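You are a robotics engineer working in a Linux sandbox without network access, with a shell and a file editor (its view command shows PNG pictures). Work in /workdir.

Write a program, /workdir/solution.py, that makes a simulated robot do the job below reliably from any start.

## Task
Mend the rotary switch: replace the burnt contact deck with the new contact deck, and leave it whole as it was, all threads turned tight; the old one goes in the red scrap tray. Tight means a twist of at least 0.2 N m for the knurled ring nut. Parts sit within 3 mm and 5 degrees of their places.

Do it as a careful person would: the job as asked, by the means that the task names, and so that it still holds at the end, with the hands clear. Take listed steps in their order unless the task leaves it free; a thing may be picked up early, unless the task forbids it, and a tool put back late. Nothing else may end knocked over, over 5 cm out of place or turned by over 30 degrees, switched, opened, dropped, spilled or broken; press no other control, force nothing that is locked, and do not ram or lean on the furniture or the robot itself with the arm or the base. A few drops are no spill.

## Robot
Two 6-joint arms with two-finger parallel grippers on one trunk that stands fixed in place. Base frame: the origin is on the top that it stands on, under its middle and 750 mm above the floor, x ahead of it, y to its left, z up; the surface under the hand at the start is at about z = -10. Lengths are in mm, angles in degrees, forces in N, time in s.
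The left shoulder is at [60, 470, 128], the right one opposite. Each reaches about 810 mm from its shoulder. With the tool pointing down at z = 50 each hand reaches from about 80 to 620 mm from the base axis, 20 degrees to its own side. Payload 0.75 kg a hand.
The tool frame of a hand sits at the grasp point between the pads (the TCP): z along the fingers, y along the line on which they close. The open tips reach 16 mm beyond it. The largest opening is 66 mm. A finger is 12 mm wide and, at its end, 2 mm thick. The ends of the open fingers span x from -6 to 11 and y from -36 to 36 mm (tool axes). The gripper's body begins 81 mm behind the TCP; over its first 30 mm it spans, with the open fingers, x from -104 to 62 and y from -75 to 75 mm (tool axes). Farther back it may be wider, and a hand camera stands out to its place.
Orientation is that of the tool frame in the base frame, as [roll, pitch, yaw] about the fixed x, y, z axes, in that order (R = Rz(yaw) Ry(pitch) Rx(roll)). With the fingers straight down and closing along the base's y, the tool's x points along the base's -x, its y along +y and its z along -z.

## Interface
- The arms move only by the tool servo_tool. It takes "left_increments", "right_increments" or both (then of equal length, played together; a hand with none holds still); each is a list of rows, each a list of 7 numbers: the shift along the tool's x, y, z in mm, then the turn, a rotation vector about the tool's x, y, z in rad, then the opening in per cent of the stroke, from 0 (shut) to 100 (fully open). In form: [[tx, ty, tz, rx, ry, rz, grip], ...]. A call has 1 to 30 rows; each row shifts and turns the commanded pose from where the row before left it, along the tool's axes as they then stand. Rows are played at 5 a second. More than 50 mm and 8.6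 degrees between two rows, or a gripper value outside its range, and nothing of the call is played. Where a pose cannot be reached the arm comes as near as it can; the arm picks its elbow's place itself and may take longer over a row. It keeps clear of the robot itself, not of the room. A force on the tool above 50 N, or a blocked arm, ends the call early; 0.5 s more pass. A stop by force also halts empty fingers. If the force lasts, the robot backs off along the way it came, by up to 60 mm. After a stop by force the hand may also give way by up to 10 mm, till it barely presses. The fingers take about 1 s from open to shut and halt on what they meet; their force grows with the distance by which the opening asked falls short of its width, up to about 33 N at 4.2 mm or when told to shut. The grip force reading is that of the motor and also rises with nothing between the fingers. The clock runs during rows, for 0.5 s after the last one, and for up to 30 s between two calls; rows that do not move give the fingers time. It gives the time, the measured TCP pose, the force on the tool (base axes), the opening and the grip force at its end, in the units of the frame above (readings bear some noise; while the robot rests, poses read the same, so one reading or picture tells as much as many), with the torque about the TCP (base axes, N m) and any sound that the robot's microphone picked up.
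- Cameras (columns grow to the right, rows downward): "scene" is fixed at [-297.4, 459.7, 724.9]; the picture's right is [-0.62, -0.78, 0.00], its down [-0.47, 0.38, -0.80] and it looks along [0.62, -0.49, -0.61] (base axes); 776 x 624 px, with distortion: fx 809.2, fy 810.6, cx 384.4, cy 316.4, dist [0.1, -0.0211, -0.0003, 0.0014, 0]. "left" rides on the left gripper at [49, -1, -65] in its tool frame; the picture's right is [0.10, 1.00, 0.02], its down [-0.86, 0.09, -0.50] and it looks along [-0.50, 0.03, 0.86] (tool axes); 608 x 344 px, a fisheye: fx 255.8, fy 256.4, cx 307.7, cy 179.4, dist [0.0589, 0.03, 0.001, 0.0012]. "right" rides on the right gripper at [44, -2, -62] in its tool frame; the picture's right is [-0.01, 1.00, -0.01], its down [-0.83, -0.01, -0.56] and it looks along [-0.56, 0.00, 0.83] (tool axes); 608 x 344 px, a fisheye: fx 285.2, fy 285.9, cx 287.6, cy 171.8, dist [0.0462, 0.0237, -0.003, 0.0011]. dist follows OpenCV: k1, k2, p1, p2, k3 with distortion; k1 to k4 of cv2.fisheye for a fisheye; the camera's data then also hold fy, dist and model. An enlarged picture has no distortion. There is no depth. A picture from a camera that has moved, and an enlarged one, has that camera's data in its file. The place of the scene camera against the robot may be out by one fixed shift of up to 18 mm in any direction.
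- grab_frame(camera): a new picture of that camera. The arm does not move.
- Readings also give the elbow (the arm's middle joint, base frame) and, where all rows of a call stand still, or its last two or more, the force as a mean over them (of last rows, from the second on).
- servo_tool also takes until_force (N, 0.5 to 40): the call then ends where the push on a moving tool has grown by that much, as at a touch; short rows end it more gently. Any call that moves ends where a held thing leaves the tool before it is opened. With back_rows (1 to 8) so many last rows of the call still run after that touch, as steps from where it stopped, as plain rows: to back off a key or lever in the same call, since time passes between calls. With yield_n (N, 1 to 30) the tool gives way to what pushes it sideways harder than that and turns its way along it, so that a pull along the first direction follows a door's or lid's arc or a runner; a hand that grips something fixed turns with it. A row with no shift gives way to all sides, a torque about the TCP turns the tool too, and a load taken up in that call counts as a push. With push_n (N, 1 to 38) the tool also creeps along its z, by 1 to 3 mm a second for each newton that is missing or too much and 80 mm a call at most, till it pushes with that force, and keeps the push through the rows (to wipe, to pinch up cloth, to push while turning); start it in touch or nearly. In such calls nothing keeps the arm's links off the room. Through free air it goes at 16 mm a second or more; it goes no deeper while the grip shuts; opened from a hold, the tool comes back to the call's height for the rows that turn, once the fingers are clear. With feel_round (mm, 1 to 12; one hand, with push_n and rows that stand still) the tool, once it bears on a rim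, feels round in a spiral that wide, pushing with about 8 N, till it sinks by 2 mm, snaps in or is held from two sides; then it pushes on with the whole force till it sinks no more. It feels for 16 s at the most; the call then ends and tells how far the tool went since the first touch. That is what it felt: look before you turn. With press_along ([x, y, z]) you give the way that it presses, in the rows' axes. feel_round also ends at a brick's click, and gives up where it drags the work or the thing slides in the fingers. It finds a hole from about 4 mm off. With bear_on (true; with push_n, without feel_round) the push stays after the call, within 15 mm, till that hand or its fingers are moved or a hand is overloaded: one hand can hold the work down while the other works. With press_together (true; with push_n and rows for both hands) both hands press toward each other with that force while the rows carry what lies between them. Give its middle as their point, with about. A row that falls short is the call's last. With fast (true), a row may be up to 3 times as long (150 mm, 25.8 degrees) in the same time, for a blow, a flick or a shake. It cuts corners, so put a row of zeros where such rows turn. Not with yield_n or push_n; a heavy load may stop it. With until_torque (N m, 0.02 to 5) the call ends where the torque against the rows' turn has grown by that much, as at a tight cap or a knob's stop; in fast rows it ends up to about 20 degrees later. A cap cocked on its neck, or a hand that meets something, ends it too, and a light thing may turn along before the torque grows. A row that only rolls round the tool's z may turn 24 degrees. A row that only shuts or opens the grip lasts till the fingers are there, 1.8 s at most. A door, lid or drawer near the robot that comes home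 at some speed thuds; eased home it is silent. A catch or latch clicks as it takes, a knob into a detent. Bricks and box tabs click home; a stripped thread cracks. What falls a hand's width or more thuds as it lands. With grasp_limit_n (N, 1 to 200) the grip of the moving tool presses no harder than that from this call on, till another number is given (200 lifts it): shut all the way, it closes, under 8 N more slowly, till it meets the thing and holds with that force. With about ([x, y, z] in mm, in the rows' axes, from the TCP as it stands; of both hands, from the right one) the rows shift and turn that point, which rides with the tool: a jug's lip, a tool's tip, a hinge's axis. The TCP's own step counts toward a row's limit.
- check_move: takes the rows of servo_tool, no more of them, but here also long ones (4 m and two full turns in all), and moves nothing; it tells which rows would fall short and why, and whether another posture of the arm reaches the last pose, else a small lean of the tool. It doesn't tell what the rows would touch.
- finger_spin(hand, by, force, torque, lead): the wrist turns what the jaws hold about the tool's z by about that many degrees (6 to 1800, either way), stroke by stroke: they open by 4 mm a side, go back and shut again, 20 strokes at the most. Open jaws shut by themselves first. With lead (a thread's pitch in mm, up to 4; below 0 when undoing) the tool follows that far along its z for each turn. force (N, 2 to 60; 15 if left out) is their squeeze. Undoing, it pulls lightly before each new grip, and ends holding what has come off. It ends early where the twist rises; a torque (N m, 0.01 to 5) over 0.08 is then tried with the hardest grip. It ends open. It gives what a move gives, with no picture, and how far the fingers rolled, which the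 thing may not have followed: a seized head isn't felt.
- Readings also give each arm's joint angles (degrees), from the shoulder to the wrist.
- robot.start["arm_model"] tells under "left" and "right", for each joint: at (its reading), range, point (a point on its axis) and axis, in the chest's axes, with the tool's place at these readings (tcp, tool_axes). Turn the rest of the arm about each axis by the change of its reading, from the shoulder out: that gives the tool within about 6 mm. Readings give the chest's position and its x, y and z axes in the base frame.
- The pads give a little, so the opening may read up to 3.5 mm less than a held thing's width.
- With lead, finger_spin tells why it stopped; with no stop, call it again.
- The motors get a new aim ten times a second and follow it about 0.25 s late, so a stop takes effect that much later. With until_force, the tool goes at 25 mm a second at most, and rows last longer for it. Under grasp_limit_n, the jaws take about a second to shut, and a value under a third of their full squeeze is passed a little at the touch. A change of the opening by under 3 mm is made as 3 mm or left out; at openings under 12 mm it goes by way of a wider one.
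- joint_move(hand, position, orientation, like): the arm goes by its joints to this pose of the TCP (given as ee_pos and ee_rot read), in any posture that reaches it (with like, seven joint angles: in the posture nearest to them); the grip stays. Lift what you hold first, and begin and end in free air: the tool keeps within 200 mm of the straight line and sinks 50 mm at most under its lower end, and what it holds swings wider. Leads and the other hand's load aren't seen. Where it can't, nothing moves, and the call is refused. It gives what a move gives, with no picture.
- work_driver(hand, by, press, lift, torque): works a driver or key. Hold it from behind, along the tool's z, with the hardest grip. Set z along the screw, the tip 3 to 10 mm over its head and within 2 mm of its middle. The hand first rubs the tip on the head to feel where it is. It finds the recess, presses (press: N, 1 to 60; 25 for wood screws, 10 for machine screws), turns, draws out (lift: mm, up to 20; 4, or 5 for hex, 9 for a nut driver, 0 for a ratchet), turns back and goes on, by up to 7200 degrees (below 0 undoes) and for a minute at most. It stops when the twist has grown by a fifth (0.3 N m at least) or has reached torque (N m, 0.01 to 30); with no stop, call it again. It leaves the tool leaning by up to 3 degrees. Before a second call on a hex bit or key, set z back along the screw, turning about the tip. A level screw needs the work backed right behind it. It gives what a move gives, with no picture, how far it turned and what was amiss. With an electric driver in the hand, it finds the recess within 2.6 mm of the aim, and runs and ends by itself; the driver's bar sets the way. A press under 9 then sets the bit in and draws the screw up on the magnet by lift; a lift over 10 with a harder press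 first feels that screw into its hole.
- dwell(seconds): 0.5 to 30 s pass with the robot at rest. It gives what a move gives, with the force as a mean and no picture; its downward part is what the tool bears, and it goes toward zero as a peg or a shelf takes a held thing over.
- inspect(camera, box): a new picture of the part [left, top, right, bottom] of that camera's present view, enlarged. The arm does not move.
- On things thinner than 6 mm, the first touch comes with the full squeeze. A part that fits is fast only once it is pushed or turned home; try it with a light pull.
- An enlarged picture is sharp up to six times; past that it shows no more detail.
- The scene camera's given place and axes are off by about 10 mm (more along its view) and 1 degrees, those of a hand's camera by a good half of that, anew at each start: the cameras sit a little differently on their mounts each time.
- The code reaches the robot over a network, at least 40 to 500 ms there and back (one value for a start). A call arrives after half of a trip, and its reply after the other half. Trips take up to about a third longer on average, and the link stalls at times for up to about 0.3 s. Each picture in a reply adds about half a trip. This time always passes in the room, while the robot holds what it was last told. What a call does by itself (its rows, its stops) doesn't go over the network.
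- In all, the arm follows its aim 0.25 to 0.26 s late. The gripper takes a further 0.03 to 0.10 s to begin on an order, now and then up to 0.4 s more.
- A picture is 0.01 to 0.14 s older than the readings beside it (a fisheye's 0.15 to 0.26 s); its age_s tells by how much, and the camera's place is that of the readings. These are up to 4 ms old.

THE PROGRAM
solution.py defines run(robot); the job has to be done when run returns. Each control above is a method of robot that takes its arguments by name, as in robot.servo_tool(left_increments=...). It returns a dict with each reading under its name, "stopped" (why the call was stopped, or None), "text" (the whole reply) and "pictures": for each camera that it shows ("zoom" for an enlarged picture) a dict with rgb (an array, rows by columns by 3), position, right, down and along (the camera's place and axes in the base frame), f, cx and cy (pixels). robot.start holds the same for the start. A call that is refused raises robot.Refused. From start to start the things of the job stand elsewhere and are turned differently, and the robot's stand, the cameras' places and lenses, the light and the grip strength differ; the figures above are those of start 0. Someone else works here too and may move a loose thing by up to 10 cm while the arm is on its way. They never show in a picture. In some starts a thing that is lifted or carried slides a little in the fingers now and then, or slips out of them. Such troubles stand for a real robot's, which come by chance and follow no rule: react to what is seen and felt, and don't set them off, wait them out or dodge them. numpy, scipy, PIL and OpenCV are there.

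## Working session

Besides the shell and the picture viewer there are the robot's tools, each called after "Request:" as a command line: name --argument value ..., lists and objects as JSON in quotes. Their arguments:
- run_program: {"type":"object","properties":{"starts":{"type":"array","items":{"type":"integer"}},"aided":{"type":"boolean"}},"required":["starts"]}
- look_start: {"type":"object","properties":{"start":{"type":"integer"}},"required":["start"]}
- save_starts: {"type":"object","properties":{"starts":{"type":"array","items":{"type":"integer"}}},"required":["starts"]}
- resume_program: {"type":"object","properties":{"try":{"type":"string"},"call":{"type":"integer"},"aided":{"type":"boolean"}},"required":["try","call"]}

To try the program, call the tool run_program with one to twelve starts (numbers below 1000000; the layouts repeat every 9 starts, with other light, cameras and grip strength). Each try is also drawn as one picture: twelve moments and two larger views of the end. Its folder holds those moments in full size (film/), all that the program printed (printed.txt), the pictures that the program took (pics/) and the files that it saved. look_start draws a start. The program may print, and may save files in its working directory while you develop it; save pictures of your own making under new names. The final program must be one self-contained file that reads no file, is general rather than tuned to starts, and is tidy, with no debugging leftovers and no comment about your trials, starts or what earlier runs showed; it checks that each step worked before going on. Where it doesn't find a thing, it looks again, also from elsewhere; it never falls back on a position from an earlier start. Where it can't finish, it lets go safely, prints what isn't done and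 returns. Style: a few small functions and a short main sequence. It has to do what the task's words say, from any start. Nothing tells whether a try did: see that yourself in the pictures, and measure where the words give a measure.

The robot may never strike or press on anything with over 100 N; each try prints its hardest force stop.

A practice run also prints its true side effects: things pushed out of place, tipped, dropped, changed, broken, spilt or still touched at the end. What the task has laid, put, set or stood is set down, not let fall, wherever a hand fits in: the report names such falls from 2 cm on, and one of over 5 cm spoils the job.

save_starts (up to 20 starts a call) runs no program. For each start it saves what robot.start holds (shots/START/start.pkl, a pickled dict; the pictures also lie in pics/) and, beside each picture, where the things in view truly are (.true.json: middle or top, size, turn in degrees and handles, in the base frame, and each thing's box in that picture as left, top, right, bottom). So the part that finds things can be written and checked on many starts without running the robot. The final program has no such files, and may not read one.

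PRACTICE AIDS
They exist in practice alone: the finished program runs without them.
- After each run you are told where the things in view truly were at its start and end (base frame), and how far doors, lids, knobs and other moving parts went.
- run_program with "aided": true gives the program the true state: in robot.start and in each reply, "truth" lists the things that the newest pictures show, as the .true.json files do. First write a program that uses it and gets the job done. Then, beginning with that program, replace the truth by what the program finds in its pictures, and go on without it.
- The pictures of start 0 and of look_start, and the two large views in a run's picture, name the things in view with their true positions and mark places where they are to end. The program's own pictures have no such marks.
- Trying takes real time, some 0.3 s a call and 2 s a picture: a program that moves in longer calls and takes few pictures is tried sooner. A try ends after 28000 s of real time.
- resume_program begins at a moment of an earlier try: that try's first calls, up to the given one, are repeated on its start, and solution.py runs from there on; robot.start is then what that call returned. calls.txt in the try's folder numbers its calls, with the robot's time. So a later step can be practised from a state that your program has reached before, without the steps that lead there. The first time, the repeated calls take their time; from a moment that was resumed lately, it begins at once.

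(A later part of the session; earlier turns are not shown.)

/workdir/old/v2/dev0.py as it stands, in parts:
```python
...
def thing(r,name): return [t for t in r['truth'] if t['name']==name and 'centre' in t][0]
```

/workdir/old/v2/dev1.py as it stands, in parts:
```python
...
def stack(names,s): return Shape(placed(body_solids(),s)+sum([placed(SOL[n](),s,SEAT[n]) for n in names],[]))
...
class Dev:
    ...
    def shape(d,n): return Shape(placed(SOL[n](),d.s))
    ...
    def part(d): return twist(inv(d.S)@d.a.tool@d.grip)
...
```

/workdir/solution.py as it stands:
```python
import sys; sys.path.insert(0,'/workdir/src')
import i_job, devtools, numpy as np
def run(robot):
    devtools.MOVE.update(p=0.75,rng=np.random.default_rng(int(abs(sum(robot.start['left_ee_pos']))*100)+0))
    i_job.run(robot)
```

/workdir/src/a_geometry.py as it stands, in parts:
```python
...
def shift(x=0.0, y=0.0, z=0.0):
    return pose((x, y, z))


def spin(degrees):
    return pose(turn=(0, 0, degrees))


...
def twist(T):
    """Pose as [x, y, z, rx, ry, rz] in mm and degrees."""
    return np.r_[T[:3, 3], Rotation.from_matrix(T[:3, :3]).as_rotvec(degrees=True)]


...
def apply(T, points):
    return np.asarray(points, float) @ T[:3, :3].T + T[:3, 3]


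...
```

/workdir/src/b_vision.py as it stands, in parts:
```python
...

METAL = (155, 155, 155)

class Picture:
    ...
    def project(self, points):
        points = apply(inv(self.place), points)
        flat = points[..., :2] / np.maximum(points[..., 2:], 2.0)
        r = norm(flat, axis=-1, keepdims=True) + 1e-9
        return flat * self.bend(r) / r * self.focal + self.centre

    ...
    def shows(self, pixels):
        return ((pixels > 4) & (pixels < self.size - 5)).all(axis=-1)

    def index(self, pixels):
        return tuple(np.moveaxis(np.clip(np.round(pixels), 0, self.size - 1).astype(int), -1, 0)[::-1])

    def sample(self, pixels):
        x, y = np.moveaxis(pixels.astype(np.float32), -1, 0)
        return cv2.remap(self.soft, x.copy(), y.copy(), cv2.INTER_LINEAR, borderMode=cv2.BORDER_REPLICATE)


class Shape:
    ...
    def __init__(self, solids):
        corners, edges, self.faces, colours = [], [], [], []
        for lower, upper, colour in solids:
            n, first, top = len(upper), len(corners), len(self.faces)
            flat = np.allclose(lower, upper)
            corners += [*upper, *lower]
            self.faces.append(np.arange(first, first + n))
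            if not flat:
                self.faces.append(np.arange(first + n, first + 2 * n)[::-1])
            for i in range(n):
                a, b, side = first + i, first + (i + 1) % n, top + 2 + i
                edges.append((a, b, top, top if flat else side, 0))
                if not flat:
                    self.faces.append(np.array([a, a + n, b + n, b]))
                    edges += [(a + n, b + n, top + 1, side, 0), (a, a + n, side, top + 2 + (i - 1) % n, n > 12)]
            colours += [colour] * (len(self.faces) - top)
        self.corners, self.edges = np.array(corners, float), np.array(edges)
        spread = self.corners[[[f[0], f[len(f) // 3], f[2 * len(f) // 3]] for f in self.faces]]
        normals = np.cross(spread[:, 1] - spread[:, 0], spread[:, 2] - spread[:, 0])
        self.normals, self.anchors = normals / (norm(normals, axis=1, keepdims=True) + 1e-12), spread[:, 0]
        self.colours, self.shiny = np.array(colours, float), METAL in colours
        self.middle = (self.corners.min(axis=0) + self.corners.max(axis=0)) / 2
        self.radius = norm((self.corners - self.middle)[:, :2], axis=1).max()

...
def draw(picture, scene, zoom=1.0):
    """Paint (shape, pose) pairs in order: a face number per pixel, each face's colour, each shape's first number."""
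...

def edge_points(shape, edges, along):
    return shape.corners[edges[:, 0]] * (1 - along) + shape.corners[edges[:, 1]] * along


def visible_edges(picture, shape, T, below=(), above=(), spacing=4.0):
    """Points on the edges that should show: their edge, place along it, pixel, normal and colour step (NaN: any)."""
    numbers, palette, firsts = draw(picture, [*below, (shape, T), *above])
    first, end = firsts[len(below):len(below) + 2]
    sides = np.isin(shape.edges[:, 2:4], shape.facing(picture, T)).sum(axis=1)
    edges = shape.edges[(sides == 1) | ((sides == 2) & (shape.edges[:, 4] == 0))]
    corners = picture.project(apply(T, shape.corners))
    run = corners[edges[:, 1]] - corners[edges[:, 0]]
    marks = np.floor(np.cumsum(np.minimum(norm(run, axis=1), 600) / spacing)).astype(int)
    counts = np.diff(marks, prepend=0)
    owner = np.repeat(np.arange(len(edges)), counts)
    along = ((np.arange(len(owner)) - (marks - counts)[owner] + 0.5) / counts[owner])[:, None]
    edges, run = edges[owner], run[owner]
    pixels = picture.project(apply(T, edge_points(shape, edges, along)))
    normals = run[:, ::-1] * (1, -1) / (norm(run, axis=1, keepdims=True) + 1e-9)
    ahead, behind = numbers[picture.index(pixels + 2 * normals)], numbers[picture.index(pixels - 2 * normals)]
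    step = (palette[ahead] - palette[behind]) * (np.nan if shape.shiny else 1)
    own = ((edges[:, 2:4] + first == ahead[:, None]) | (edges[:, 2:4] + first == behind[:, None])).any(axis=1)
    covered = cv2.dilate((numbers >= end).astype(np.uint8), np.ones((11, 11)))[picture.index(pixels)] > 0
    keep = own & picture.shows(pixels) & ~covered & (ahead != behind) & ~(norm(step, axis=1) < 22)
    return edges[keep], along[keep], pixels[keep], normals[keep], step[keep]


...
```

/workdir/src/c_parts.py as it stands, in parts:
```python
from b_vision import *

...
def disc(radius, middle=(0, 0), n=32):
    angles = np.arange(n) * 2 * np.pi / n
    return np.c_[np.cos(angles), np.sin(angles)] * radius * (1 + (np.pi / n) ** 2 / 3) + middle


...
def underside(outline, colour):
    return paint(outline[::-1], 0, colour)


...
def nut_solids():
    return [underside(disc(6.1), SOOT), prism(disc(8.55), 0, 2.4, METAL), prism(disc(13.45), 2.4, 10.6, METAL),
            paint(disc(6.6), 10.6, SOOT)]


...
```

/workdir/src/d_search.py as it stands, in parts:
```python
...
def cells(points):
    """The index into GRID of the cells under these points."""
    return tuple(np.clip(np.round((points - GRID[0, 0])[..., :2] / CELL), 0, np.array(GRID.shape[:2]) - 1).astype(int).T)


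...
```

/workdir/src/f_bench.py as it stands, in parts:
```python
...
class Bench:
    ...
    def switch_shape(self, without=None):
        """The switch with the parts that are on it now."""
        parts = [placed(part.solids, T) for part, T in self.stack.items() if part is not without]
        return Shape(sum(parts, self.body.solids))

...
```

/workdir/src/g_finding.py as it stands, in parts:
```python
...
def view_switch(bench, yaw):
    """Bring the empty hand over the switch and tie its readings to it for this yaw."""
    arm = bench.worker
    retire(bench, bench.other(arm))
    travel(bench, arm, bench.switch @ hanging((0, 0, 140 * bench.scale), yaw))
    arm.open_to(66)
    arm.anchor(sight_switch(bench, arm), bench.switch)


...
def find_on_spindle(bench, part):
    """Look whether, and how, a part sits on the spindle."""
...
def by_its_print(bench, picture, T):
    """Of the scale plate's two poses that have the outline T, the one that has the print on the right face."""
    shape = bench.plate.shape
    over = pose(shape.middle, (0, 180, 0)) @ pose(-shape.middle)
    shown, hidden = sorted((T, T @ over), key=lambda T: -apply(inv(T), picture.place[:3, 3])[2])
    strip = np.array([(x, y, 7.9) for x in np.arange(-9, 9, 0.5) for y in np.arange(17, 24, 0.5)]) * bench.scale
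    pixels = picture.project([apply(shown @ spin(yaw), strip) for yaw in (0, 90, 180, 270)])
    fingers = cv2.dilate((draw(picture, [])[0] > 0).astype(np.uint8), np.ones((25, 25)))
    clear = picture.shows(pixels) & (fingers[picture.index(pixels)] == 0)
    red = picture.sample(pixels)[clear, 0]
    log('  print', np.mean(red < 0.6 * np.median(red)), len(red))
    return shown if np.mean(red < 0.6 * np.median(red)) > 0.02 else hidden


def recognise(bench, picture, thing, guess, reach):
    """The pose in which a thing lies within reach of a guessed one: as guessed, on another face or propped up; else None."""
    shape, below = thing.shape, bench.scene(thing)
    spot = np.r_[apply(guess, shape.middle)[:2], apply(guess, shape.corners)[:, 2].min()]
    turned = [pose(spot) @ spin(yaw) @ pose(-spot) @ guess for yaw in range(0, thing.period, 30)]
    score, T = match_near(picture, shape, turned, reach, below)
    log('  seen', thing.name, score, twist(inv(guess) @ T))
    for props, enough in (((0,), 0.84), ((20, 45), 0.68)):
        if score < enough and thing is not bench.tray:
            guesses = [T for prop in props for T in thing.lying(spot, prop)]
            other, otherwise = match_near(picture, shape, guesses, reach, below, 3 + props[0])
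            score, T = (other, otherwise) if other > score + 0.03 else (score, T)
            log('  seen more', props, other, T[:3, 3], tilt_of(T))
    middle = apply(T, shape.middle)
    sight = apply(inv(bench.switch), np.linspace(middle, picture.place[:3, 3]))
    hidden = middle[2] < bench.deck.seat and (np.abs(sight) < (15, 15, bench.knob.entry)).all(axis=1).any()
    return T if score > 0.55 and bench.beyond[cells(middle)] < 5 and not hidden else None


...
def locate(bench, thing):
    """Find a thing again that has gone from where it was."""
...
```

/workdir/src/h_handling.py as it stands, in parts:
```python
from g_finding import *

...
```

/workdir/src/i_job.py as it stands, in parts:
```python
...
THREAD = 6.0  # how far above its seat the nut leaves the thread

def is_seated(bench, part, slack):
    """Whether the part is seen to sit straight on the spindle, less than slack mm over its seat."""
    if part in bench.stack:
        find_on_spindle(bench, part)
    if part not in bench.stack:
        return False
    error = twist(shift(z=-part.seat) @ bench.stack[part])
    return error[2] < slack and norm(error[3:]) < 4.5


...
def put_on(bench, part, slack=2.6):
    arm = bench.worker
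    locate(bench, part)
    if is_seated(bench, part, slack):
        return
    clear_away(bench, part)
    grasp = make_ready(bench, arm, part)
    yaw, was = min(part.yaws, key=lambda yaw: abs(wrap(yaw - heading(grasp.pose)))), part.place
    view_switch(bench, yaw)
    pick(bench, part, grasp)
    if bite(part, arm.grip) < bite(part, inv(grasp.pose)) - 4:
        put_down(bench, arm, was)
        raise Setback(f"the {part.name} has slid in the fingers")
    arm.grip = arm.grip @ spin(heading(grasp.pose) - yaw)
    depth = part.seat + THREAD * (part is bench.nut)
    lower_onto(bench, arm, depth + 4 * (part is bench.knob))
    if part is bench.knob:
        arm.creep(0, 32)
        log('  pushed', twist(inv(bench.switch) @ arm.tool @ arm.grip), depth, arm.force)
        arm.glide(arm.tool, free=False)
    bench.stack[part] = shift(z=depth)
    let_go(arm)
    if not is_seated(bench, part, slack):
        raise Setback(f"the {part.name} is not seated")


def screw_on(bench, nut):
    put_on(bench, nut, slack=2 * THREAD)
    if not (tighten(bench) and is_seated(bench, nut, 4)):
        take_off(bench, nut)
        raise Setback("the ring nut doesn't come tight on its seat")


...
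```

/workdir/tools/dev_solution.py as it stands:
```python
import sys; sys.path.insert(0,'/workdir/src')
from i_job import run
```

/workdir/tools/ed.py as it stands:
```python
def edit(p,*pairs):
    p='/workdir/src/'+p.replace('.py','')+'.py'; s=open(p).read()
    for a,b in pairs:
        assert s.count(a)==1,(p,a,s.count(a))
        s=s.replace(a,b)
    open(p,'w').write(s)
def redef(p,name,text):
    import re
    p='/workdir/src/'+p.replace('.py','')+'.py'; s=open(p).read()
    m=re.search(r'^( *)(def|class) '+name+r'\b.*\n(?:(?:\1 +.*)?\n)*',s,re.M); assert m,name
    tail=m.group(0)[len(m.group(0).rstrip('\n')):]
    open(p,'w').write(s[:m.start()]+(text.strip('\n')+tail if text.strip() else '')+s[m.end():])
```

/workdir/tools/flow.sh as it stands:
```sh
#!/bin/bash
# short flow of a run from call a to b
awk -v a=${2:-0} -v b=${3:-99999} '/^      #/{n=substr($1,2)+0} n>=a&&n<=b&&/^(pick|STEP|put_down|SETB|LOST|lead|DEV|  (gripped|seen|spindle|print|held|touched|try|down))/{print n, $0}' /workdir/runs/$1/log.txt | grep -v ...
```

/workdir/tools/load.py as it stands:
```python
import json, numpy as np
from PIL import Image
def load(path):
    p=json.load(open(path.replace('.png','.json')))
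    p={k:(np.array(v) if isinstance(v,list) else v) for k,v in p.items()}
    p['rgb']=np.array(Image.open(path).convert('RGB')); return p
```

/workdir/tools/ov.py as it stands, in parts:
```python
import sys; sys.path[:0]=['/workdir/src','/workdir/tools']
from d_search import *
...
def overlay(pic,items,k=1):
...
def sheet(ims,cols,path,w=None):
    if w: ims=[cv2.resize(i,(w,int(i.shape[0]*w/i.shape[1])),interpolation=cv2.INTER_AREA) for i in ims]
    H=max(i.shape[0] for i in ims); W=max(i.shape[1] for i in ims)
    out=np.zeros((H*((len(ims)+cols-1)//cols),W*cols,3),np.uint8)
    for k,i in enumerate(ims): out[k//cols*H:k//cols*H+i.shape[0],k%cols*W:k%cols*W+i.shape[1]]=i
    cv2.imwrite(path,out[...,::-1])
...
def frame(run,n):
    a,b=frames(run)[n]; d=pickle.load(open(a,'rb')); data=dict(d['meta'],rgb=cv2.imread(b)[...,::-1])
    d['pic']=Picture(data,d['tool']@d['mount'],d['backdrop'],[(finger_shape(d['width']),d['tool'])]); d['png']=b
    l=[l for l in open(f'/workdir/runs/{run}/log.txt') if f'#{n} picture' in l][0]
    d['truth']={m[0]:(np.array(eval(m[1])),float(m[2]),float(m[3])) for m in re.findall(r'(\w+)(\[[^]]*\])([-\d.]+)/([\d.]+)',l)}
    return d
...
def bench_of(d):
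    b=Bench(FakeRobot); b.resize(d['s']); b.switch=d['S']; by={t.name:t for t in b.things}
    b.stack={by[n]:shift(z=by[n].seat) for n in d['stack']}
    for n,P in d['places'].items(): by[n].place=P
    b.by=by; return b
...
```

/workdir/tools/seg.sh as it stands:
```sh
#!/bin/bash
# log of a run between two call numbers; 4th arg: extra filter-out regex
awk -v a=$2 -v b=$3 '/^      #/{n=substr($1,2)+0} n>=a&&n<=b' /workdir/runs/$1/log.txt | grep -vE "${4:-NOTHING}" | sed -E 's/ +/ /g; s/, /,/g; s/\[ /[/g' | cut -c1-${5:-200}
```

```bash
cd /workdir && tools/seg.sh 037_start51 646 666 'glide' 200; grep -h "spindle knob" runs/02[589]*/log.txt runs/03[0-7]*/log.txt | awk '$3>0.5' | sed 's/ \+/ /g' | cut -c15-50 | tr '\n' ';'
```

```text
 #646 picture deck[310.0,11.0,52.0]-101.0/0 plat[311.0,11.0,64.0]-102.0/0 nut[310.0,11.0,73.0]-162.0/0 knob[264.0,153.0,9.0]-136.0/0 burnt[434.0,-273.0,8.0]141.0/0 tray[435.0,-273.0,8.0]-128.0/0
 switch 0.89 [-0.21 0.28 0.17 0.1 0.07 0.03]
pick left knob 90.0 0.0 0.19 [263.65 153.24 -2.65 -0.08 -0.18 -134.6 ]
 #647 l t861.7 n1 [307.8,10.7,133.2] [-178.7,-1.6,171.4] F [4.2,-8.0,0.6] M [0.18,0.18,-0.04] w 39.9
 #648 l t863.0 n3 [307.4,11.9,144.5] [-178.9,-1.8,171.4] F [-5.4,8.3,-8.6] M [-0.27,-0.25,0.06] w 39.9
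 #649 l t864.8 n6 [259.3,147.7,144.2] [-178.1,-1.7,140.4] F [8.9,-14.6,2.0] M [0.27,0.3,0.02] w 39.9
 #650 l t866.6 n6 [260.4,149.5,78.4] [-177.5,-0.1,138.3] F [0.7,-2.7,6.7] M [0.31,0.07,-0.05] w 39.9
 #652 picture deck[310.0,11.0,52.0]-101.0/0 plat[311.0,11.0,64.0]-102.0/0 nut[310.0,11.0,73.0]-162.0/0 knob[323.0,159.0,6.0]28.0/104 burnt[434.0,-273.0,8.0]141.0/0 tray[435.0,-273.0,8.0]-128.0/0
 seen knob 0.61 [-43.76 30.96 -0.17 0.13 -0.02 3.11]
 seen more (0,) 0.53 [316.43 162.66 -2.85] 0.27
 seen more (20,45) 0.93 [314.45 159.55 4.74] 19.24
 #653 l t879.0 n6 [258.8,148.2,152.4] [-177.5,0.2,138.2] F [0.1,0.4,-8.2] M [-0.33,-0.15,0.0] w 39.9
 #654 l t880.3 n3 [289.0,160.7,152.4] [-177.6,0.5,121.0] F [-10.1,11.5,-5.2] M [-0.23,-0.3,0.02] w 39.9
 #655 l t882.5 n8 [291.6,161.8,71.1] [165.2,11.5,116.7] F [1.7,-2.5,6.5] M [0.27,0.19,0.16] w 39.9
 #656 l t883.9 n4 [297.3,161.1,58.3] [165.4,10.7,117.2] F [-7.1,9.2,1.3] M [0.22,0.0,0.06] w 39.9
 #657 l t884.9 n2 [296.2,160.5,55.5] [165.7,10.3,117.1] F [-4.8,8.6,1.5] M [0.3,0.03,0.04] w 39.9
 #659 picture deck[310.0,11.0,52.0]-101.0/0 plat[311.0,11.0,64.0]-102.0/0 nut[310.0,11.0,73.0]-162.0/0 knob[323.0,159.0,6.0]28.0/104 burnt[434.0,-273.0,8.0]141.0/0 tray[435.0,-273.0,8.0]-128.0/0
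 seen knob 0.49 [-5.26 -2.23 -6.98 -0.77 1.49 2.43]
 seen more (0,) 0.78 [332.49 171.37 12.49] 105.73
SETBACK the knob calls for another grasp
STEP put_on knob
 #661 l t891.9 n1 [296.2,160.7,54.4] [165.7,10.2,117.0] F [-6.2,11.7,0.0] M [-0.12,-0.02,0.01] w 53.8
 #662 l t895.7 n16 [295.4,159.6,133.1] [165.7,8.4,116.5] F [-0.7,-0.4,-9.6] M [-0.31,-0.22,-0.1] w 53.8
 #664 r t898.3 n1 [249.5,-269.1,217.6] [177.2,1.0,-165.4] F [0.2,0.9,0.8] M [0.11,-0.14,0.03] w 66.0
 #665 r t899.1 n1 [249.5,-269.1,217.6] [177.2,1.0,-165.4] F [-0.2,1.4,0.4] M [0.14,-0.13,0.0] w 66.0
pick left knob 180.0 118.0 8.63 [332.49 171.37 12.49 126.89 34.26 -96.54]
 #666 l t900.2 n1 [295.6,159.7,133.2] [166.1,8.4,116.7] F [-0.8,-0.2,-9.7] M [-0.12,-0.15,-0.01] w 65.7
0.9 [ 0.1 -0.31 0.66 -0.46 -0.06 0.1;0.82 [ 0.06 0.61 -1.33 -0.43 0.02 -0;0.85 [-0.14 -0.21 0.41 -0.06 -0.19 -;0.84 [-0.13 -0.25 1.19 -0.11 -0.24 -;0.86 [ 0.11 -0.12 0.56 -0.23 -0.02 0;0.91 [ 0.02 -0.15 0.07 -0.34 -0.05 0;0.87 [-0.07 -0.44 0.39 -0.35 -0.1 -0;0.88 [-0.03 0.48 0.28 -0.7 -0.04 -0.;0.86 [-0.17 -0.22 -0.46 -0.02 -0.15 ;0.86 [-0.06 0.29 1.64 -0.29 -0.03 0.;0.91 [-0. -0.27 0.37 -0.63 0.06 0.1 ;0.87 [ 0.05 -0.56 0.41 -0.36 -0.09 -;0.9 [-0.01 -0.2 0.22 -0.35 -0.15 -0.;0.93 [ 0.05 -0.28 0.55 -0.34 -0.03 0;0.87 [-0.02 -0.43 1.3 -0.26 0.09 -0.;0.85 [-0.09 -0.55 -0.03 -0.02 -0.09 ;0.78 [ 0. -0.26 0.64 -0.04 -0.03 0.2;0.88 [-0.16 -0.6 0.47 -0.58 -0.1 -0.;0.89 [-0.03 -0.24 0.2 -0.6 -0.09 -0.;0.89 [-0.09 -0.5 0.76 -0.51 -0.02 0.;0.87 [-0.16 -0.47 0.41 -0.27 -0.15 -;0.87 [ 0.03 -0.33 0.65 -0.64 -0.09 0;0.86 [-0.24 -0.31 0.18 -0.29 -0.17 -;0.85 [-0.15 0.24 0.88 -0.16 -0.03 -0;0.85 [-0. 0.46 0.84 -0.33 -0.01 0.11;0.87 [-0.01 -0.65 1. -0.5 -0.08 -0.4;0.92 [-0.07 -0.45 -0.03 -0.24 -0.05 ;0.89 [-0.01 -0.42 1.2 -0.37 -0.12 -0;0.92 [-0.01 -0.33 0.68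 -0.42 -0.11 0;0.84 [ 0.11 0.79 0.85 -0.42 0. -0.4 ;0.83 [-0.05 1. 0.48 -0.48 -0.13 -0.1;0.72 [ 0.24 0.7 3.79 -0.16 -0.1 -0.4;0.71 [ 0.26 0.56 3.96 -0.27 -0.05 -0;0.73 [ 0.24 0.4 2.16 -0.27 -0.03 0.4;0.71 [ 0.27 0.63 2.83 -0.14 -0. 0.17;0.72 [ 0.3 0.76 2.65 -0.2 -0.03 0.11;0.69 [ 0.23 0.72 2.77 -0.23 -0.02 0.;0.69 [ 0.3 0.59 2.99 -0.27 -0.02 0.1;0.7 [ 0.26 0.75 2.77 -0.2 -0.08 -0.1;0.71 [ 0.3 0.67 2.81 -0.16 -0.1 -0.2;0.72 [ 0.29 0.66 2.85 -0.16 -0.03 -0;0.81 [-0.06 0.76 0.15 -0.57 -0.08 -0;
```

```bash
cd /workdir && tools/flow.sh 037_start53 634 885 'seen|STEP'; grep -E "pushed|^mount|^worker" runs/037_start53/log.txt | cut -c1-250;  tools/flow.sh 037_start52 737 966 'seen|STEP'; grep -E "pushed" runs/037_start52/log.txt
```

```text
634 spindle ring nut 0.89 [0.5 1.1 1.5 -0.6 0.0 0.3]
634 DEV misplace knob 41.57
638 pick left knob 90.0 0.0 0.2 [248.85 206.1 -2.0 -0.1 -0.0 -135.2]
655 gripped 11.8 12.31 [-1.0 1.5 -1.4 -0.1 -0.2 0.2]
658 held knob 0.82 moved [-0.2 0.7 0.1 0.1 0.1 -0.3] in tool [0.2 0.2 31.8] w 11.8
663 held knob 0.86 moved [-0. -0.8 0.5 -1.1 0.0 0.0] in tool [1.0 0.2 31.3 ] w 11.8
668 try 0 [0. 0.] [-0.31 1.1 96.4 -0.1 0.1 -0.0]
678 down [0.16 3.1 82.2 0.2 -0. -0.0] 85.9 [4.9 -5.5 18.5]
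699 spindle knob 0.71 [0.2 0.6 2.8 -0.1 -0. 0.1]
699 SETBACK the knob is not seated
711 spindle knob 0.72 [0.3 0.7 2.6 -0.2 -0.0 0.1]
711 pick left knob 90.0 0.0 0.47 [290.5 85.0 84.6 -0.1 0.1 -86.3]
722 gripped 11.8 12.31 [-0.0 -0.2 -0.2 -0.2 0.0 0.0]
730 held knob 0.87 moved [-0.1 2.4 -2.0 -2.4 0.0 -0.3] in tool [-0.5 0.1 35.3 ] w 11.8
730 put_down left knob [287.43 224.6 0.0 0.0 0.0 -135.3] 0.07
735 held knob 0.89 moved [-0.1 0.6 -0.5 0.6 0.1 -0.0] in tool [-1.1 0.3 35.8] w 11.8
748 touched at [2.94 -1.5 -1.9 0.5 -0.2 1.5]
756 pick left knob 90.0 0.0 0.17 [284.2 223.6 -1.9 0.0 -0.7 -133.8]
770 gripped 12.0 12.31 [-0.8 0.7 -1.9 0.1 -0.1 0.1]
773 held knob 0.87 moved [-0.0 0.5 0.5 0.2 0.0 -0.1] in tool [0.6 0.0 31.0] w 12.0
778 held knob 0.87 moved [-0.0 -0.6 0.5 -0.6 0.1 -0.0] in tool [1.2 0.1 30.5 ] w 11.8
783 try 0 [0. 0.] [0.15 0.5 96.9 0.0 0.1 0.0]
788 down [0.87 0.8 92.1 0.2 -0.0 -0.0] 85.9 [-0.4 -1.1 14.1]
791 down [0.92 0.7 92.1 0.4 -0.5 -0.1] 85.9 [3.4 -6.8 16.1]
795 down [0.24 1.0 91.8 0.8 -0.9 -0.3] 85.9 [-0.8 0.8 13.2]
799 down [0.6 1.13 91.8 1.2 -1.4 -0.8] 85.9 [0.5 -2.5 16.4]
802 held knob 0.89 moved [-0.2 0.9 -0.8 1.0 0.3 -0.2] in tool [0.3 0.3 31.3] w 11.8
804 try 1 [-0.66 0.6] [-1.1 0.5 96.4 -0.2 0.1 0.0]
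809 down [0.26 0.1 91.3 -0.1 0.1 0.0] 85.9 [1.7 -4.6 15.8]
813 down [0.27 1.7 91.3 0.2 -0.5 0.0] 85.9 [2.9 -4.6 16.3]
816 down [0.85 3.0 90.5 1.1 -1.1 -0.2] 85.9 [2.8 -1.5 13.9]
821 down [0.55 3.9 81.9 1.9 -1.4 -0.4] 85.9 [1. -1. 12.7]
824 held knob 0.84 moved [-0.1 0.5 -0.4 0.6 0.1 -0.1] in tool [-0.2 0.5 31.7] w 11.8
827 try 2 [0.11 -1.2] [-0.1 -1.5 97.1 0.0 0.1 0.0]
832 down [0.19 -2.1 90.8 -0.1 0.0 0.2] 85.9 [2.1 -3.2 15.5]
837 down [2.08 -0.2 91.0 0.2 -0.4 -0.4] 85.9 [0.6 1. 15.7]
841 down [1.06 -0.8 90.9 0.7 -1.2 -0.4] 85.9 [-1.1 1.6 12.4]
845 down [1.14 -0.8 90.8 1.1 -1.9 -0.6] 85.9 [-0.6 0.9 12.5]
848 held knob 0.87 moved [-0.0 -0.3 0.3 -0.2 0.2 0.1 ] in tool [0.0 0.5 31.3] w 11.8
849 try 3 [0.95 1.2] [0.6 1.2 96.5 -0.2 -0.0 0.1]
854 down [0.97 1.2 91.5 -0.1 -0.1 0.2] 85.9 [4.6 -5.9 16.3]
859 down [2.79 2. 91.6 0.2 -0.6 -0.4] 85.9 [1.1 -0.5 15.2]
864 down [2.9 2. 91.5 0.89 -1.4 -0.8] 85.9 [0.6 1.3 15.4]
867 held knob 0.87 moved [-0.0 -0.2 0.3 -0.2 0.1 0.1] in tool [0.3 0.5 31.0] w 11.8
868 try 4 [-1.77 -0.3] [-1.9 -0.9 97.7 0.0 0.1 -0.0]
873 down [-1.22 -0.4 91.6 0.1 0.1 0.1] 85.9 [4.2 -6.1 16.3]
876 down [-1.2 -0.31 91.5 0.3 -0.3 -0.1] 85.9 [2.4 -2. 15.1]
879 down [-1.23 -0.0 91.4 0.6 -0.6 -0.6] 85.9 [2.2 -3.2 14.5]
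882 down [-1.06 0.2 91.3 1.0 -0.9 -0.7] 85.9 [3. -4.2 17. ]
883 SETBACK the knob doesn't go onto the spindle
mount 0.98 [ 5.92 -1.72 -4.69]
mount 0.66 [ 2.27  1.81 -0.52]
worker left [289.81  85.35   0.     0.     0.   -86.44] [array([ 0.03, -0.29,  5.16,  0.24,  0.5 , -3.58]), array([-6.54,  6.84,  5.78,  2.01, -3.04, -1.3 ])]
  pushed [ 0.68  3.59 81.98  0.91 -1.48  0.4 ] 81.96 [-2.5  4.9 40.2]
  pushed [ 0.74  3.49 81.47  1.37 -2.97  0.19] 81.96 [-0.8  2.3 37.5]
  pushed [ 0.62  3.77 81.07  1.   -1.57 -0.2 ] 81.96 [-2.7  3.6 39.7]
  pushed [ 0.74  3.86 81.55  0.88 -1.59 -0.05] 81.96 [-1.1  3.6 38.9]
737 pick left knob 90.0 0.0 0.13 [238.1 144.0 -2.3 0.0 0.0 -149.9]
750 gripped 12.0 12.45 [-0.2 -0.4 -0.4 -0.2 -0.0 0.0]
753 held knob 0.86 moved [-0. 0.5 0.1 -0.3 0.2 -0.2 ] in tool [1.2 0. 32.8] w 12.0
758 held knob 0.88 moved [-0.2 0.1 -0.2 0.2 0.2 -0.1] in tool [1.0 0.2 33.1] w 12.0
760 try 0 [0. 0.] [-0.41 0.3 98.6 -0.0 0.1 -0.0]
766 down [-0.19 0.0 91.9 0.0 -0.2 -0.0] 86.8 [9.3 -15.5 10.3]
770 down [1.77 1.4 92.4 0.6 -1.1 -0.6] 86.8 [9.4 -15.5 10.8]
774 down [0.08 -0.0 91.8 1.0 -1.7 -1.1] 86.8 [6.9 -13. 10.8]
779 down [1.25 2.5 91.5 1.6 -2.6 -1.1] 86.8 [7.4 -12.7 11.9]
782 held knob 0.89 moved [-0.0 0.0 0.1 0.1 0.0 0.3] in tool [1.0 0.2 33.0] w 12.0
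784 try 1 [-0.66 0.6] [-0.3 0.8 98.3 -0.2 -0.0 0.2]
790 down [-0.49 0.8 92.2 -0.2 -0.2 0.2] 86.8 [7.6 -14.2 10.7]
799 down [0.67 2.0 83.4 0.6 -1.2 0.1] 86.8 [9.4 -16.2 11.2]
829 spindle knob 0.72 [0.2 0.7 3.7 -0.1 -0.1 -0.4]
829 SETBACK the knob is not seated
841 spindle knob 0.71 [0.2 0.5 3.9 -0.2 -0.0 -0.3]
841 pick left knob 90.0 0.0 0.37 [328.3 21.7 86.8 -0.2 0.1 -99.7 ]
853 gripped 12.0 12.45 [-0.2 -0.6 0.3 -0.0 0.0 -0.0]
862 held knob 0.9 moved [-0.04 2.0 -2.6 -1.9 0.1 -0.2] in tool [-0.3 0.0 36.5 ] w 12.0
862 put_down left knob [239.61 140.7 0.0 0.1 0.0 -150.2] 0.13
867 held knob 0.89 moved [-0. -0.1 0.0 -0.2 0.0 0.0] in tool [-0.1 0.0 36.4] w 12.0
878 touched at [0.95 -2.7 -2.1 -0.3 0.0 0.1]
886 pick left knob 90.0 0.0 0.13 [237.4 142.6 -2.1 0.1 0.5 -150.0]
901 gripped 12.0 12.45 [-0.5 -0.1 -1.4 0.1 0.1 0.2]
904 held knob 0.88 moved [-0.0 0.6 -0.2 -0.2 0.1 -0.5] in tool [0.8 0.0 32.2] w 12.0
909 held knob 0.89 moved [-0.0 -0.3 0.3 -0.4 0.0 0.0] in tool [1.1 0.1 31.8] w 12.0
914 try 0 [0. 0.] [0.27 0.3 101.0 0.0 -0.2 0.0]
927 down [0.56 1.3 83.8 0.4 -0.6 0.0] 86.8 [7.8 -12.3 13.8]
957 spindle knob 0.73 [0.2 0.4 2.1 -0.2 -0.0 0.4]
  pushed [ 1.17  2.5  82.86  2.34 -3.53  0.16] 82.89 [-2.   1.8 36.7]
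  pushed [ 1.25  2.38 82.15  2.09 -2.78 -0.03] 82.89 [-0.5  1.6 37.8]
```

```bash
cd /workdir && cat > /tmp/e.py <<'E'
import sys; sys.path.insert(0,'/workdir/tools')
from ed import *
edit('b_vision',('METAL = (155, 155, 155)','SHINY = METAL, BORE = (155, 155, 155), (47, 47, 47)'),
('np.array(colours, float), METAL in colours','np.array(colours, float), np.array([colour in SHINY for colour in colours])'),
('step = (palette[ahead] - palette[behind]) * (np.nan if shape.shiny else 1)','step = np.where(shape.shiny[edges[:, 2:3]], np.nan, palette[ahead] - palette[behind])'))
edit('c_parts',('underside(disc(6.1), SOOT)','underside(disc(6.1), BORE)'),('10.6, SOOT)','10.6, BORE)'))
redef('i_job','is_seated','''
def is_seated(bench, part, depth, slack):
    """Whether the part is seen to sit straight on the spindle, less than slack mm over this depth."""
    if part in bench.stack:
        find_on_spindle(bench, part)
    error = twist(shift(z=-depth) @ bench.stack.get(part, shift(z=np.inf)))
    if error[2] > slack or norm(error[3:]) > 4.5:
        return False
    bench.stack[part] = shift(z=depth)
    return True
'''.replace('''    error = twist(shift(z=-depth) @ bench.stack.get(part, shift(z=np.inf)))
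    if error[2] > slack or norm(error[3:]) > 4.5:
''','''    if part not in bench.stack or bench.stack[part][2, 3] > depth + slack or norm(twist(bench.stack[part])[3:]) > 4.5:
'''))
edit('i_job',('''    arm = bench.worker
    locate(bench, part)
    if is_seated(bench, part, slack):''','''    arm, depth = bench.worker, part.seat + THREAD * (part is bench.nut)
    locate(bench, part)
    if is_seated(bench, part, depth, slack):'''),('''    depth = part.seat + THREAD * (part is bench.nut)
    lower''','    lower'),('if not is_seated(bench, part, slack):','if not is_seated(bench, part, depth, slack):'),
('slack=2 * THREAD','slack=THREAD'),('is_seated(bench, nut, 4)','is_seated(bench, nut, nut.seat, 4)'))
E
python /tmp/e.py; cat > /tmp/c.py <<'E'
import sys; sys.path.insert(0,'/workdir/tools')
from ov import *
ims=[cv2.imread(frame('037_start51',652)['png'])[...,::-1]]
for r,n in (('037_start53',699),('037_start52',829)):
    d=frame(r,n); b=bench_of(d); pic=d['pic']
    s,S=fit(pic,b.switch_shape(),b.switch,(5,5,5,1.5,1.5,2)); print(s,twist(inv(b.switch)@S))
    rest=[(b.switch_shape(b.knob),S)]
    for dd in (1,0.1):
        s,T=fit(pic,b.knob.shape,S@shift(z=b.knob.seat),(dd,dd,4,1,1,5),rest); print('  ',s,twist(inv(S@shift(z=b.knob.seat))@T))
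    ims.append(overlay(pic,[*rest,(b.knob.shape,T)]))
sheet(ims,3,'/tmp/a.png')
E
python /tmp/c.py
```

```text
0.6211453744493393 [ 0.21  1.34 -4.98 -1.65 -0.13  0.  ]
   0.8716216216216216 [-0.08  0.63 -0.69 -0.91 -0.03 -0.48]
   0.8979591836734694 [-0.    0.02 -0.02 -1.48 -0.05 -0.32]
0.7423076923076923 [-0.05  1.09 -4.7  -0.97 -0.01 -0.11]
   0.8551724137931035 [ 0.04  0.99 -0.07 -0.58 -0.1  -0.55]
   0.7266666666666667 [ 0.01  0.01  1.24 -0.16  0.17 -0.37]
```

View /tmp/a.png

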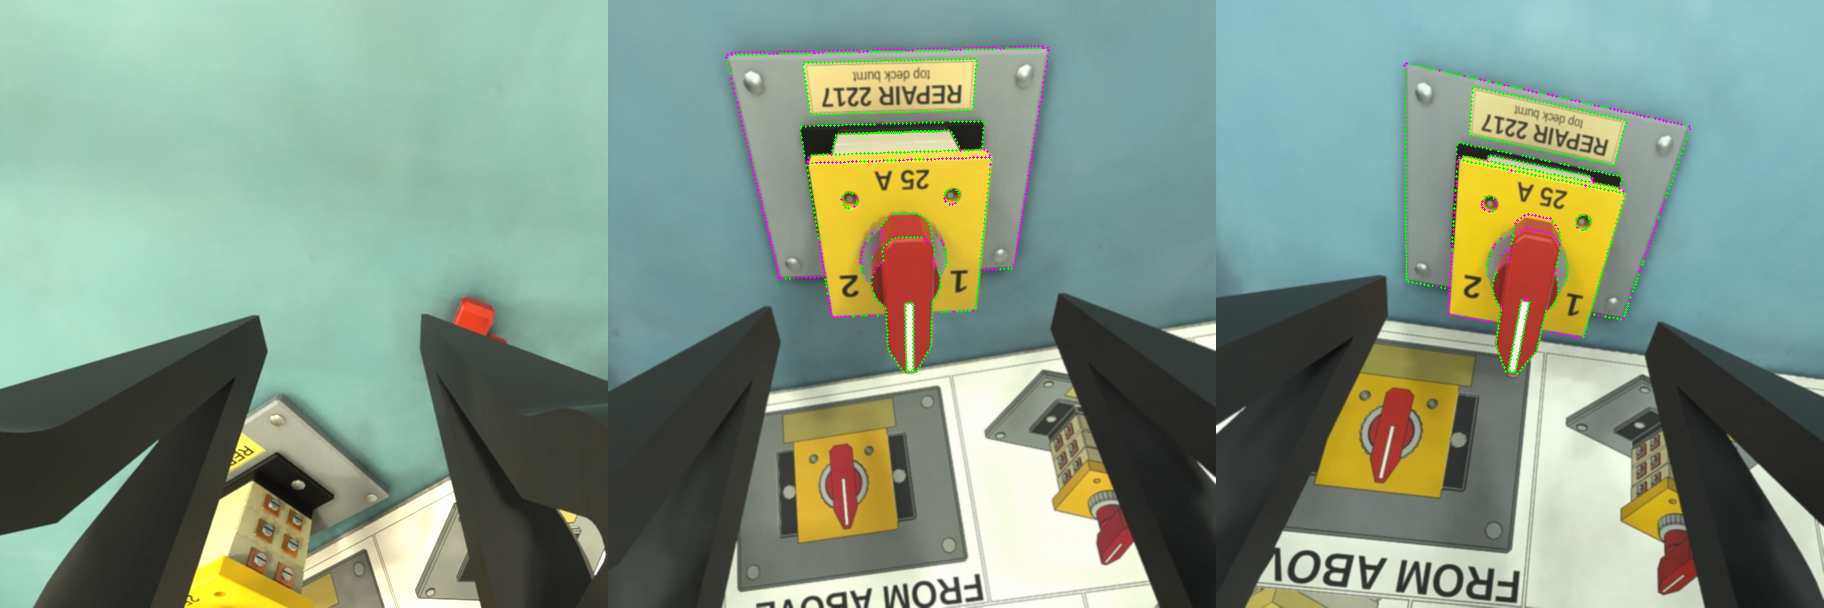

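```bash
cd /workdir && cat > /tmp/e.py <<'E'
import sys; sys.path.insert(0,'/workdir/tools')
from ed import *
edit('b_vision',('def edge_points(','''def in_sight(picture, points):
    """Which of these points lie in the picture and well clear of the fingers."""
    pixels = picture.project(points)
    fingers = cv2.dilate((draw(picture, [])[0] > 0).astype(np.uint8), np.ones((25, 25)))
    return picture.shows(pixels) & (fingers[picture.index(pixels)] == 0)


def edge_points('''))
edit('g_finding',('''    pixels = picture.project([apply(shown @ spin(yaw), strip) for yaw in (0, 90, 180, 270)])
    fingers = cv2.dilate((draw(picture, [])[0] > 0).astype(np.uint8), np.ones((25, 25)))
    clear = picture.shows(pixels) & (fingers[picture.index(pixels)] == 0)
    red = picture.sample(pixels)[clear, 0]
''','''    strips = [apply(shown @ spin(yaw), strip) for yaw in (0, 90, 180, 270)]
    red = picture.sample(picture.project(strips))[in_sight(picture, strips), 0]
'''),
('''    middle = apply(T, shape.middle)
    sight = apply(inv(bench.switch), np.linspace(middle, picture.place[:3, 3]))
    hidden = middle[2] < bench.deck.seat and (np.abs(sight) < (15, 15, bench.knob.entry)).all(axis=1).any()
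    return T if score > 0.55 and bench.beyond[cells(middle)] < 5 and not hidden else None
''','''    return T if score > 0.55 and could_show(bench, picture, thing, T) else None
'''),
('def recognise(','''def could_show(bench, picture, thing, T):
    """Whether a thing could lie at T and be seen there: not in something large, nor behind the spindle or the fingers."""
    middle = apply(T, thing.shape.middle)
    line = apply(inv(bench.switch), np.linspace(middle, picture.place[:3, 3]))
    hidden = middle[2] < bench.deck.seat and (np.abs(line) < (15, 15, bench.knob.entry)).all(axis=1).any()
    return not hidden and bench.beyond[cells(middle)] < 5 and in_sight(picture, apply(T, thing.outline)).mean() > 0.55


def recognise('''))
E
python /tmp/e.py; cat > /tmp/c.py <<'E'
import sys; sys.path.insert(0,'/workdir/tools')
from ov import *
import g_finding
for r in sorted(glob.glob('/workdir/runs/03[17]_*')):
    r=r.split('/')[-1]; n=0; out=[]
    for l in open(f'/workdir/runs/{r}/log.txt'):
        if l.startswith('      #'): n=int(l.split()[0][1:])
        m=re.match(r'  seen ([a-z ]+) (0\.[6-9]\d*)',l)
        if m and m[1]!='more':
            d=frame(r,n); b=bench_of(d); t=b.by[m[1]]
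            if t.place is None: continue
            if d['load']: d['pic'].fingers.append((b.by[d['load']].shape,d['tool']@d['grip']))
            f=in_sight(d['pic'],apply(t.place,t.outline)).mean()
            if f<0.95: out.append((n,m[1],round(float(f),2)))
    print(r,out)
E
python /tmp/c.py
```

```text
031_start39 [(350, 'scrap tray', 0.69)]
031_start40 [(355, 'scrap tray', 0.71)]
031_start43 [(322, 'scrap tray', 0.92)]
031_start44 [(352, 'scrap tray', 0.84)]
037_start51 [(326, 'scrap tray', 0.67)]
037_start52 [(327, 'scrap tray', 0.69)]
037_start53 [(347, 'scrap tray', 0.76)]
037_start54 [(360, 'scrap tray', 0.44)]
```

```bash
cd /workdir && cat > /tmp/e.py <<'E'
import sys; sys.path.insert(0,'/workdir/tools')
from ed import *
edit('g_finding',('''    return not hidden and bench.beyond[cells(middle)] < 5 and in_sight(picture, apply(T, thing.outline)).mean() > 0.55
''','''    covered = thing is not bench.tray and in_sight(picture, apply(T, thing.outline)).mean() < 0.55
    return not hidden and not covered and bench.beyond[cells(middle)] < 5
'''))
E
python /tmp/e.py; cp tools/dev_solution.py solution.py
```

```text
(no output)
```

Request:
run_program --starts '[52,53,55,56,57,58]' --aided true

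```text
start 52: the program ran to its end; ended at 1044 s after 704 calls; force stops 0; side effects: none; picture: runs/038_start52/film.png
truly, at the start (base frame, mm): new contact deck middle [119.0, -58.0, 4.0], turned -100.0 degrees; scale plate middle [326.0, 17.0, 65.0], turned -100.0 degrees; knurled ring nut middle [326.0, 17.0, 76.0], turned 168.0 degrees; pointer knob middle [327.0, 17.0, 94.0], turned -100.0 degrees; burnt contact deck middle [326.0, 17.0, 53.0], turned -100.0 degrees; red scrap tray top [364.0, -237.0, 0.0], turned -105.0 degrees; switch leaflet middle [506.0, 65.0, 134.0], turned -98.0 degrees; red scrap tray middle [364.0, -237.0, 8.0], turned -105.0 degrees
truly, at the end (base frame, mm): new contact deck middle [326.0, 18.0, 53.0], turned -99.0 degrees; scale plate middle [325.0, 18.0, 65.0], turned -100.0 degrees; knurled ring nut middle [326.0, 17.0, 74.0], turned -101.0 degrees; pointer knob middle [327.0, 17.0, 96.0], turned -102.0 degrees; burnt contact deck middle [357.0, -234.0, 8.0], turned 154.0 degrees; red scrap tray top [364.0, -237.0, 0.0], turned -105.0 degrees; red scrap tray middle [364.0, -237.0, 8.0], turned -105.0 degrees; switch leaflet middle [506.0, 65.0, 134.0], turned -98.0 degrees

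start 53: the program ran to its end; ended at 1011 s after 685 calls; force stops 0; side effects: none; picture: runs/038_start53/film.png
truly, at the start (base frame, mm): new contact deck middle [248.0, -45.0, 1.0], turned -114.0 degrees; scale plate middle [292.0, 84.0, 61.0], turned -87.0 degrees; knurled ring nut middle [292.0, 84.0, 72.0], turned -58.0 degrees; pointer knob middle [293.0, 84.0, 90.0], turned -87.0 degrees; burnt contact deck middle [292.0, 84.0, 49.0], turned -87.0 degrees; red scrap tray top [411.0, -163.0, -3.0], turned -88.0 degrees; switch leaflet middle [485.0, 187.0, 122.0], turned -78.0 degrees; red scrap tray middle [411.0, -163.0, 5.0], turned -88.0 degrees
truly, at the end (base frame, mm): new contact deck middle [291.0, 85.0, 49.0], turned -86.0 degrees; scale plate middle [291.0, 84.0, 61.0], turned -87.0 degrees; knurled ring nut middle [292.0, 84.0, 70.0], turned -28.0 degrees; pointer knob middle [293.0, 84.0, 90.0], turned -87.0 degrees; burnt contact deck middle [412.0, -158.0, 5.0], turned -176.0 degrees; red scrap tray top [411.0, -163.0, -3.0], turned -88.0 degrees; switch leaflet middle [485.0, 187.0, 122.0], turned -78.0 degrees; red scrap tray middle [411.0, -163.0, 5.0], turned -88.0 degrees

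start 55: the program ran to its end; ended at 1029 s after 707 calls; force stops 0; side effects: none; picture: runs/038_start55/film.png
truly, at the start (base frame, mm): new contact deck middle [185.0, -53.0, 2.0], turned -48.0 degrees; scale plate middle [296.0, 90.0, 61.0], turned -84.0 degrees; knurled ring nut middle [296.0, 90.0, 72.0], turned -5.0 degrees; pointer knob middle [297.0, 90.0, 90.0], turned -84.0 degrees; burnt contact deck middle [296.0, 90.0, 50.0], turned -84.0 degrees; red scrap tray top [277.0, -198.0, -2.0], turned -100.0 degrees; red scrap tray middle [277.0, -198.0, 6.0], turned -100.0 degrees; switch leaflet middle [552.0, 61.0, 122.0], turned -89.0 degrees
truly, at the end (base frame, mm): new contact deck middle [295.0, 90.0, 50.0], turned -84.0 degrees; scale plate middle [296.0, 90.0, 61.0], turned -82.0 degrees; knurled ring nut middle [296.0, 90.0, 71.0], turned -75.0 degrees; pointer knob middle [297.0, 90.0, 90.0], turned -84.0 degrees; burnt contact deck middle [273.0, -196.0, 5.0], turned 170.0 degrees; red scrap tray top [277.0, -198.0, -2.0], turned -100.0 degrees; red scrap tray middle [277.0, -198.0, 6.0], turned -100.0 degrees; switch leaflet middle [552.0, 61.0, 122.0], turned -89.0 degrees

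start 56: the program ran to its end; ended at 859 s after 667 calls; force stops 0; side effects: none; picture: runs/038_start56/film.png
truly, at the start (base frame, mm): new contact deck middle [242.0, -172.0, -1.0], turned -74.0 degrees; scale plate middle [307.0, -19.0, 60.0], turned -104.0 degrees; knurled ring nut middle [307.0, -19.0, 70.0], turned -162.0 degrees; pointer knob middle [308.0, -19.0, 89.0], turned -104.0 degrees; burnt contact deck middle [307.0, -19.0, 48.0], turned -104.0 degrees; red scrap tray top [246.0, -361.0, -5.0], turned -79.0 degrees; red scrap tray middle [246.0, -361.0, 2.0], turned -79.0 degrees; switch leaflet middle [533.0, 47.0, 132.0], turned -95.0 degrees
truly, at the end (base frame, mm): new contact deck middle [307.0, -19.0, 48.0], turned -104.0 degrees; scale plate middle [307.0, -19.0, 60.0], turned -104.0 degrees; knurled ring nut middle [307.0, -19.0, 69.0], turned 42.0 degrees; pointer knob middle [308.0, -19.0, 89.0], turned -104.0 degrees; burnt contact deck middle [242.0, -358.0, 3.0], turned -169.0 degrees; red scrap tray top [246.0, -361.0, -5.0], turned -79.0 degrees; red scrap tray middle [246.0, -361.0, 2.0], turned -79.0 degrees; switch leaflet middle [533.0, 47.0, 132.0], turned -95.0 degrees

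start 57: the program ran to its end; ended at 1131 s after 914 calls; force stops 0; side effects: none; picture: runs/038_start57/film.png
truly, at the start (base frame, mm): new contact deck middle [114.0, -14.0, 5.0], turned -70.0 degrees; scale plate middle [305.0, 25.0, 65.0], turned -102.0 degrees; knurled ring nut middle [305.0, 25.0, 75.0], turned 155.0 degrees; pointer knob middle [306.0, 25.0, 94.0], turned -102.0 degrees; burnt contact deck middle [305.0, 25.0, 54.0], turned -102.0 degrees; red scrap tray top [335.0, -136.0, 2.0], turned -99.0 degrees; red scrap tray middle [335.0, -136.0, 10.0], turned -99.0 degrees; switch leaflet middle [592.0, 64.0, 121.0], turned -100.0 degrees
truly, at the end (base frame, mm): new contact deck middle [305.0, 24.0, 54.0], turned -103.0 degrees; scale plate middle [305.0, 25.0, 65.0], turned -102.0 degrees; knurled ring nut middle [305.0, 25.0, 75.0], turned 144.0 degrees; pointer knob middle [306.0, 25.0, 94.0], turned -102.0 degrees; burnt contact deck middle [336.0, -141.0, 9.0], turned 170.0 degrees; red scrap tray top [335.0, -136.0, 2.0], turned -99.0 degrees; red scrap tray middle [335.0, -136.0, 10.0], turned -99.0 degrees; switch leaflet middle [592.0, 64.0, 121.0], turned -100.0 degrees

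start 58: the program ran to its end; ended at 1156 s after 713 calls; force stops 0; side effects: none; picture: runs/038_start58/film.png
truly, at the start (base frame, mm): new contact deck middle [176.0, -25.0, 2.0], turned -53.0 degrees; scale plate middle [240.0, 93.0, 66.0], turned -76.0 degrees; knurled ring nut middle [240.0, 93.0, 77.0], turned 163.0 degrees; pointer knob middle [240.0, 94.0, 97.0], turned -76.0 degrees; burnt contact deck middle [240.0, 93.0, 54.0], turned -76.0 degrees; red scrap tray top [369.0, -160.0, -2.0], turned -91.0 degrees; switch leaflet middle [440.0, 226.0, 132.0], turned -71.0 degrees; red scrap tray middle [369.0, -160.0, 5.0], turned -91.0 degrees
truly, at the end (base frame, mm): new contact deck middle [240.0, 94.0, 54.0], turned -76.0 degrees; scale plate middle [239.0, 94.0, 66.0], turned -76.0 degrees; knurled ring nut middle [240.0, 93.0, 76.0], turned 143.0 degrees; pointer knob middle [240.0, 94.0, 97.0], turned -76.0 degrees; burnt contact deck middle [369.0, -170.0, 6.0], turned 178.0 degrees; red scrap tray top [369.0, -160.0, -2.0], turned -91.0 degrees; switch leaflet middle [440.0, 226.0, 132.0], turned -71.0 degrees; red scrap tray middle [369.0, -160.0, 5.0], turned -91.0 degrees
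```

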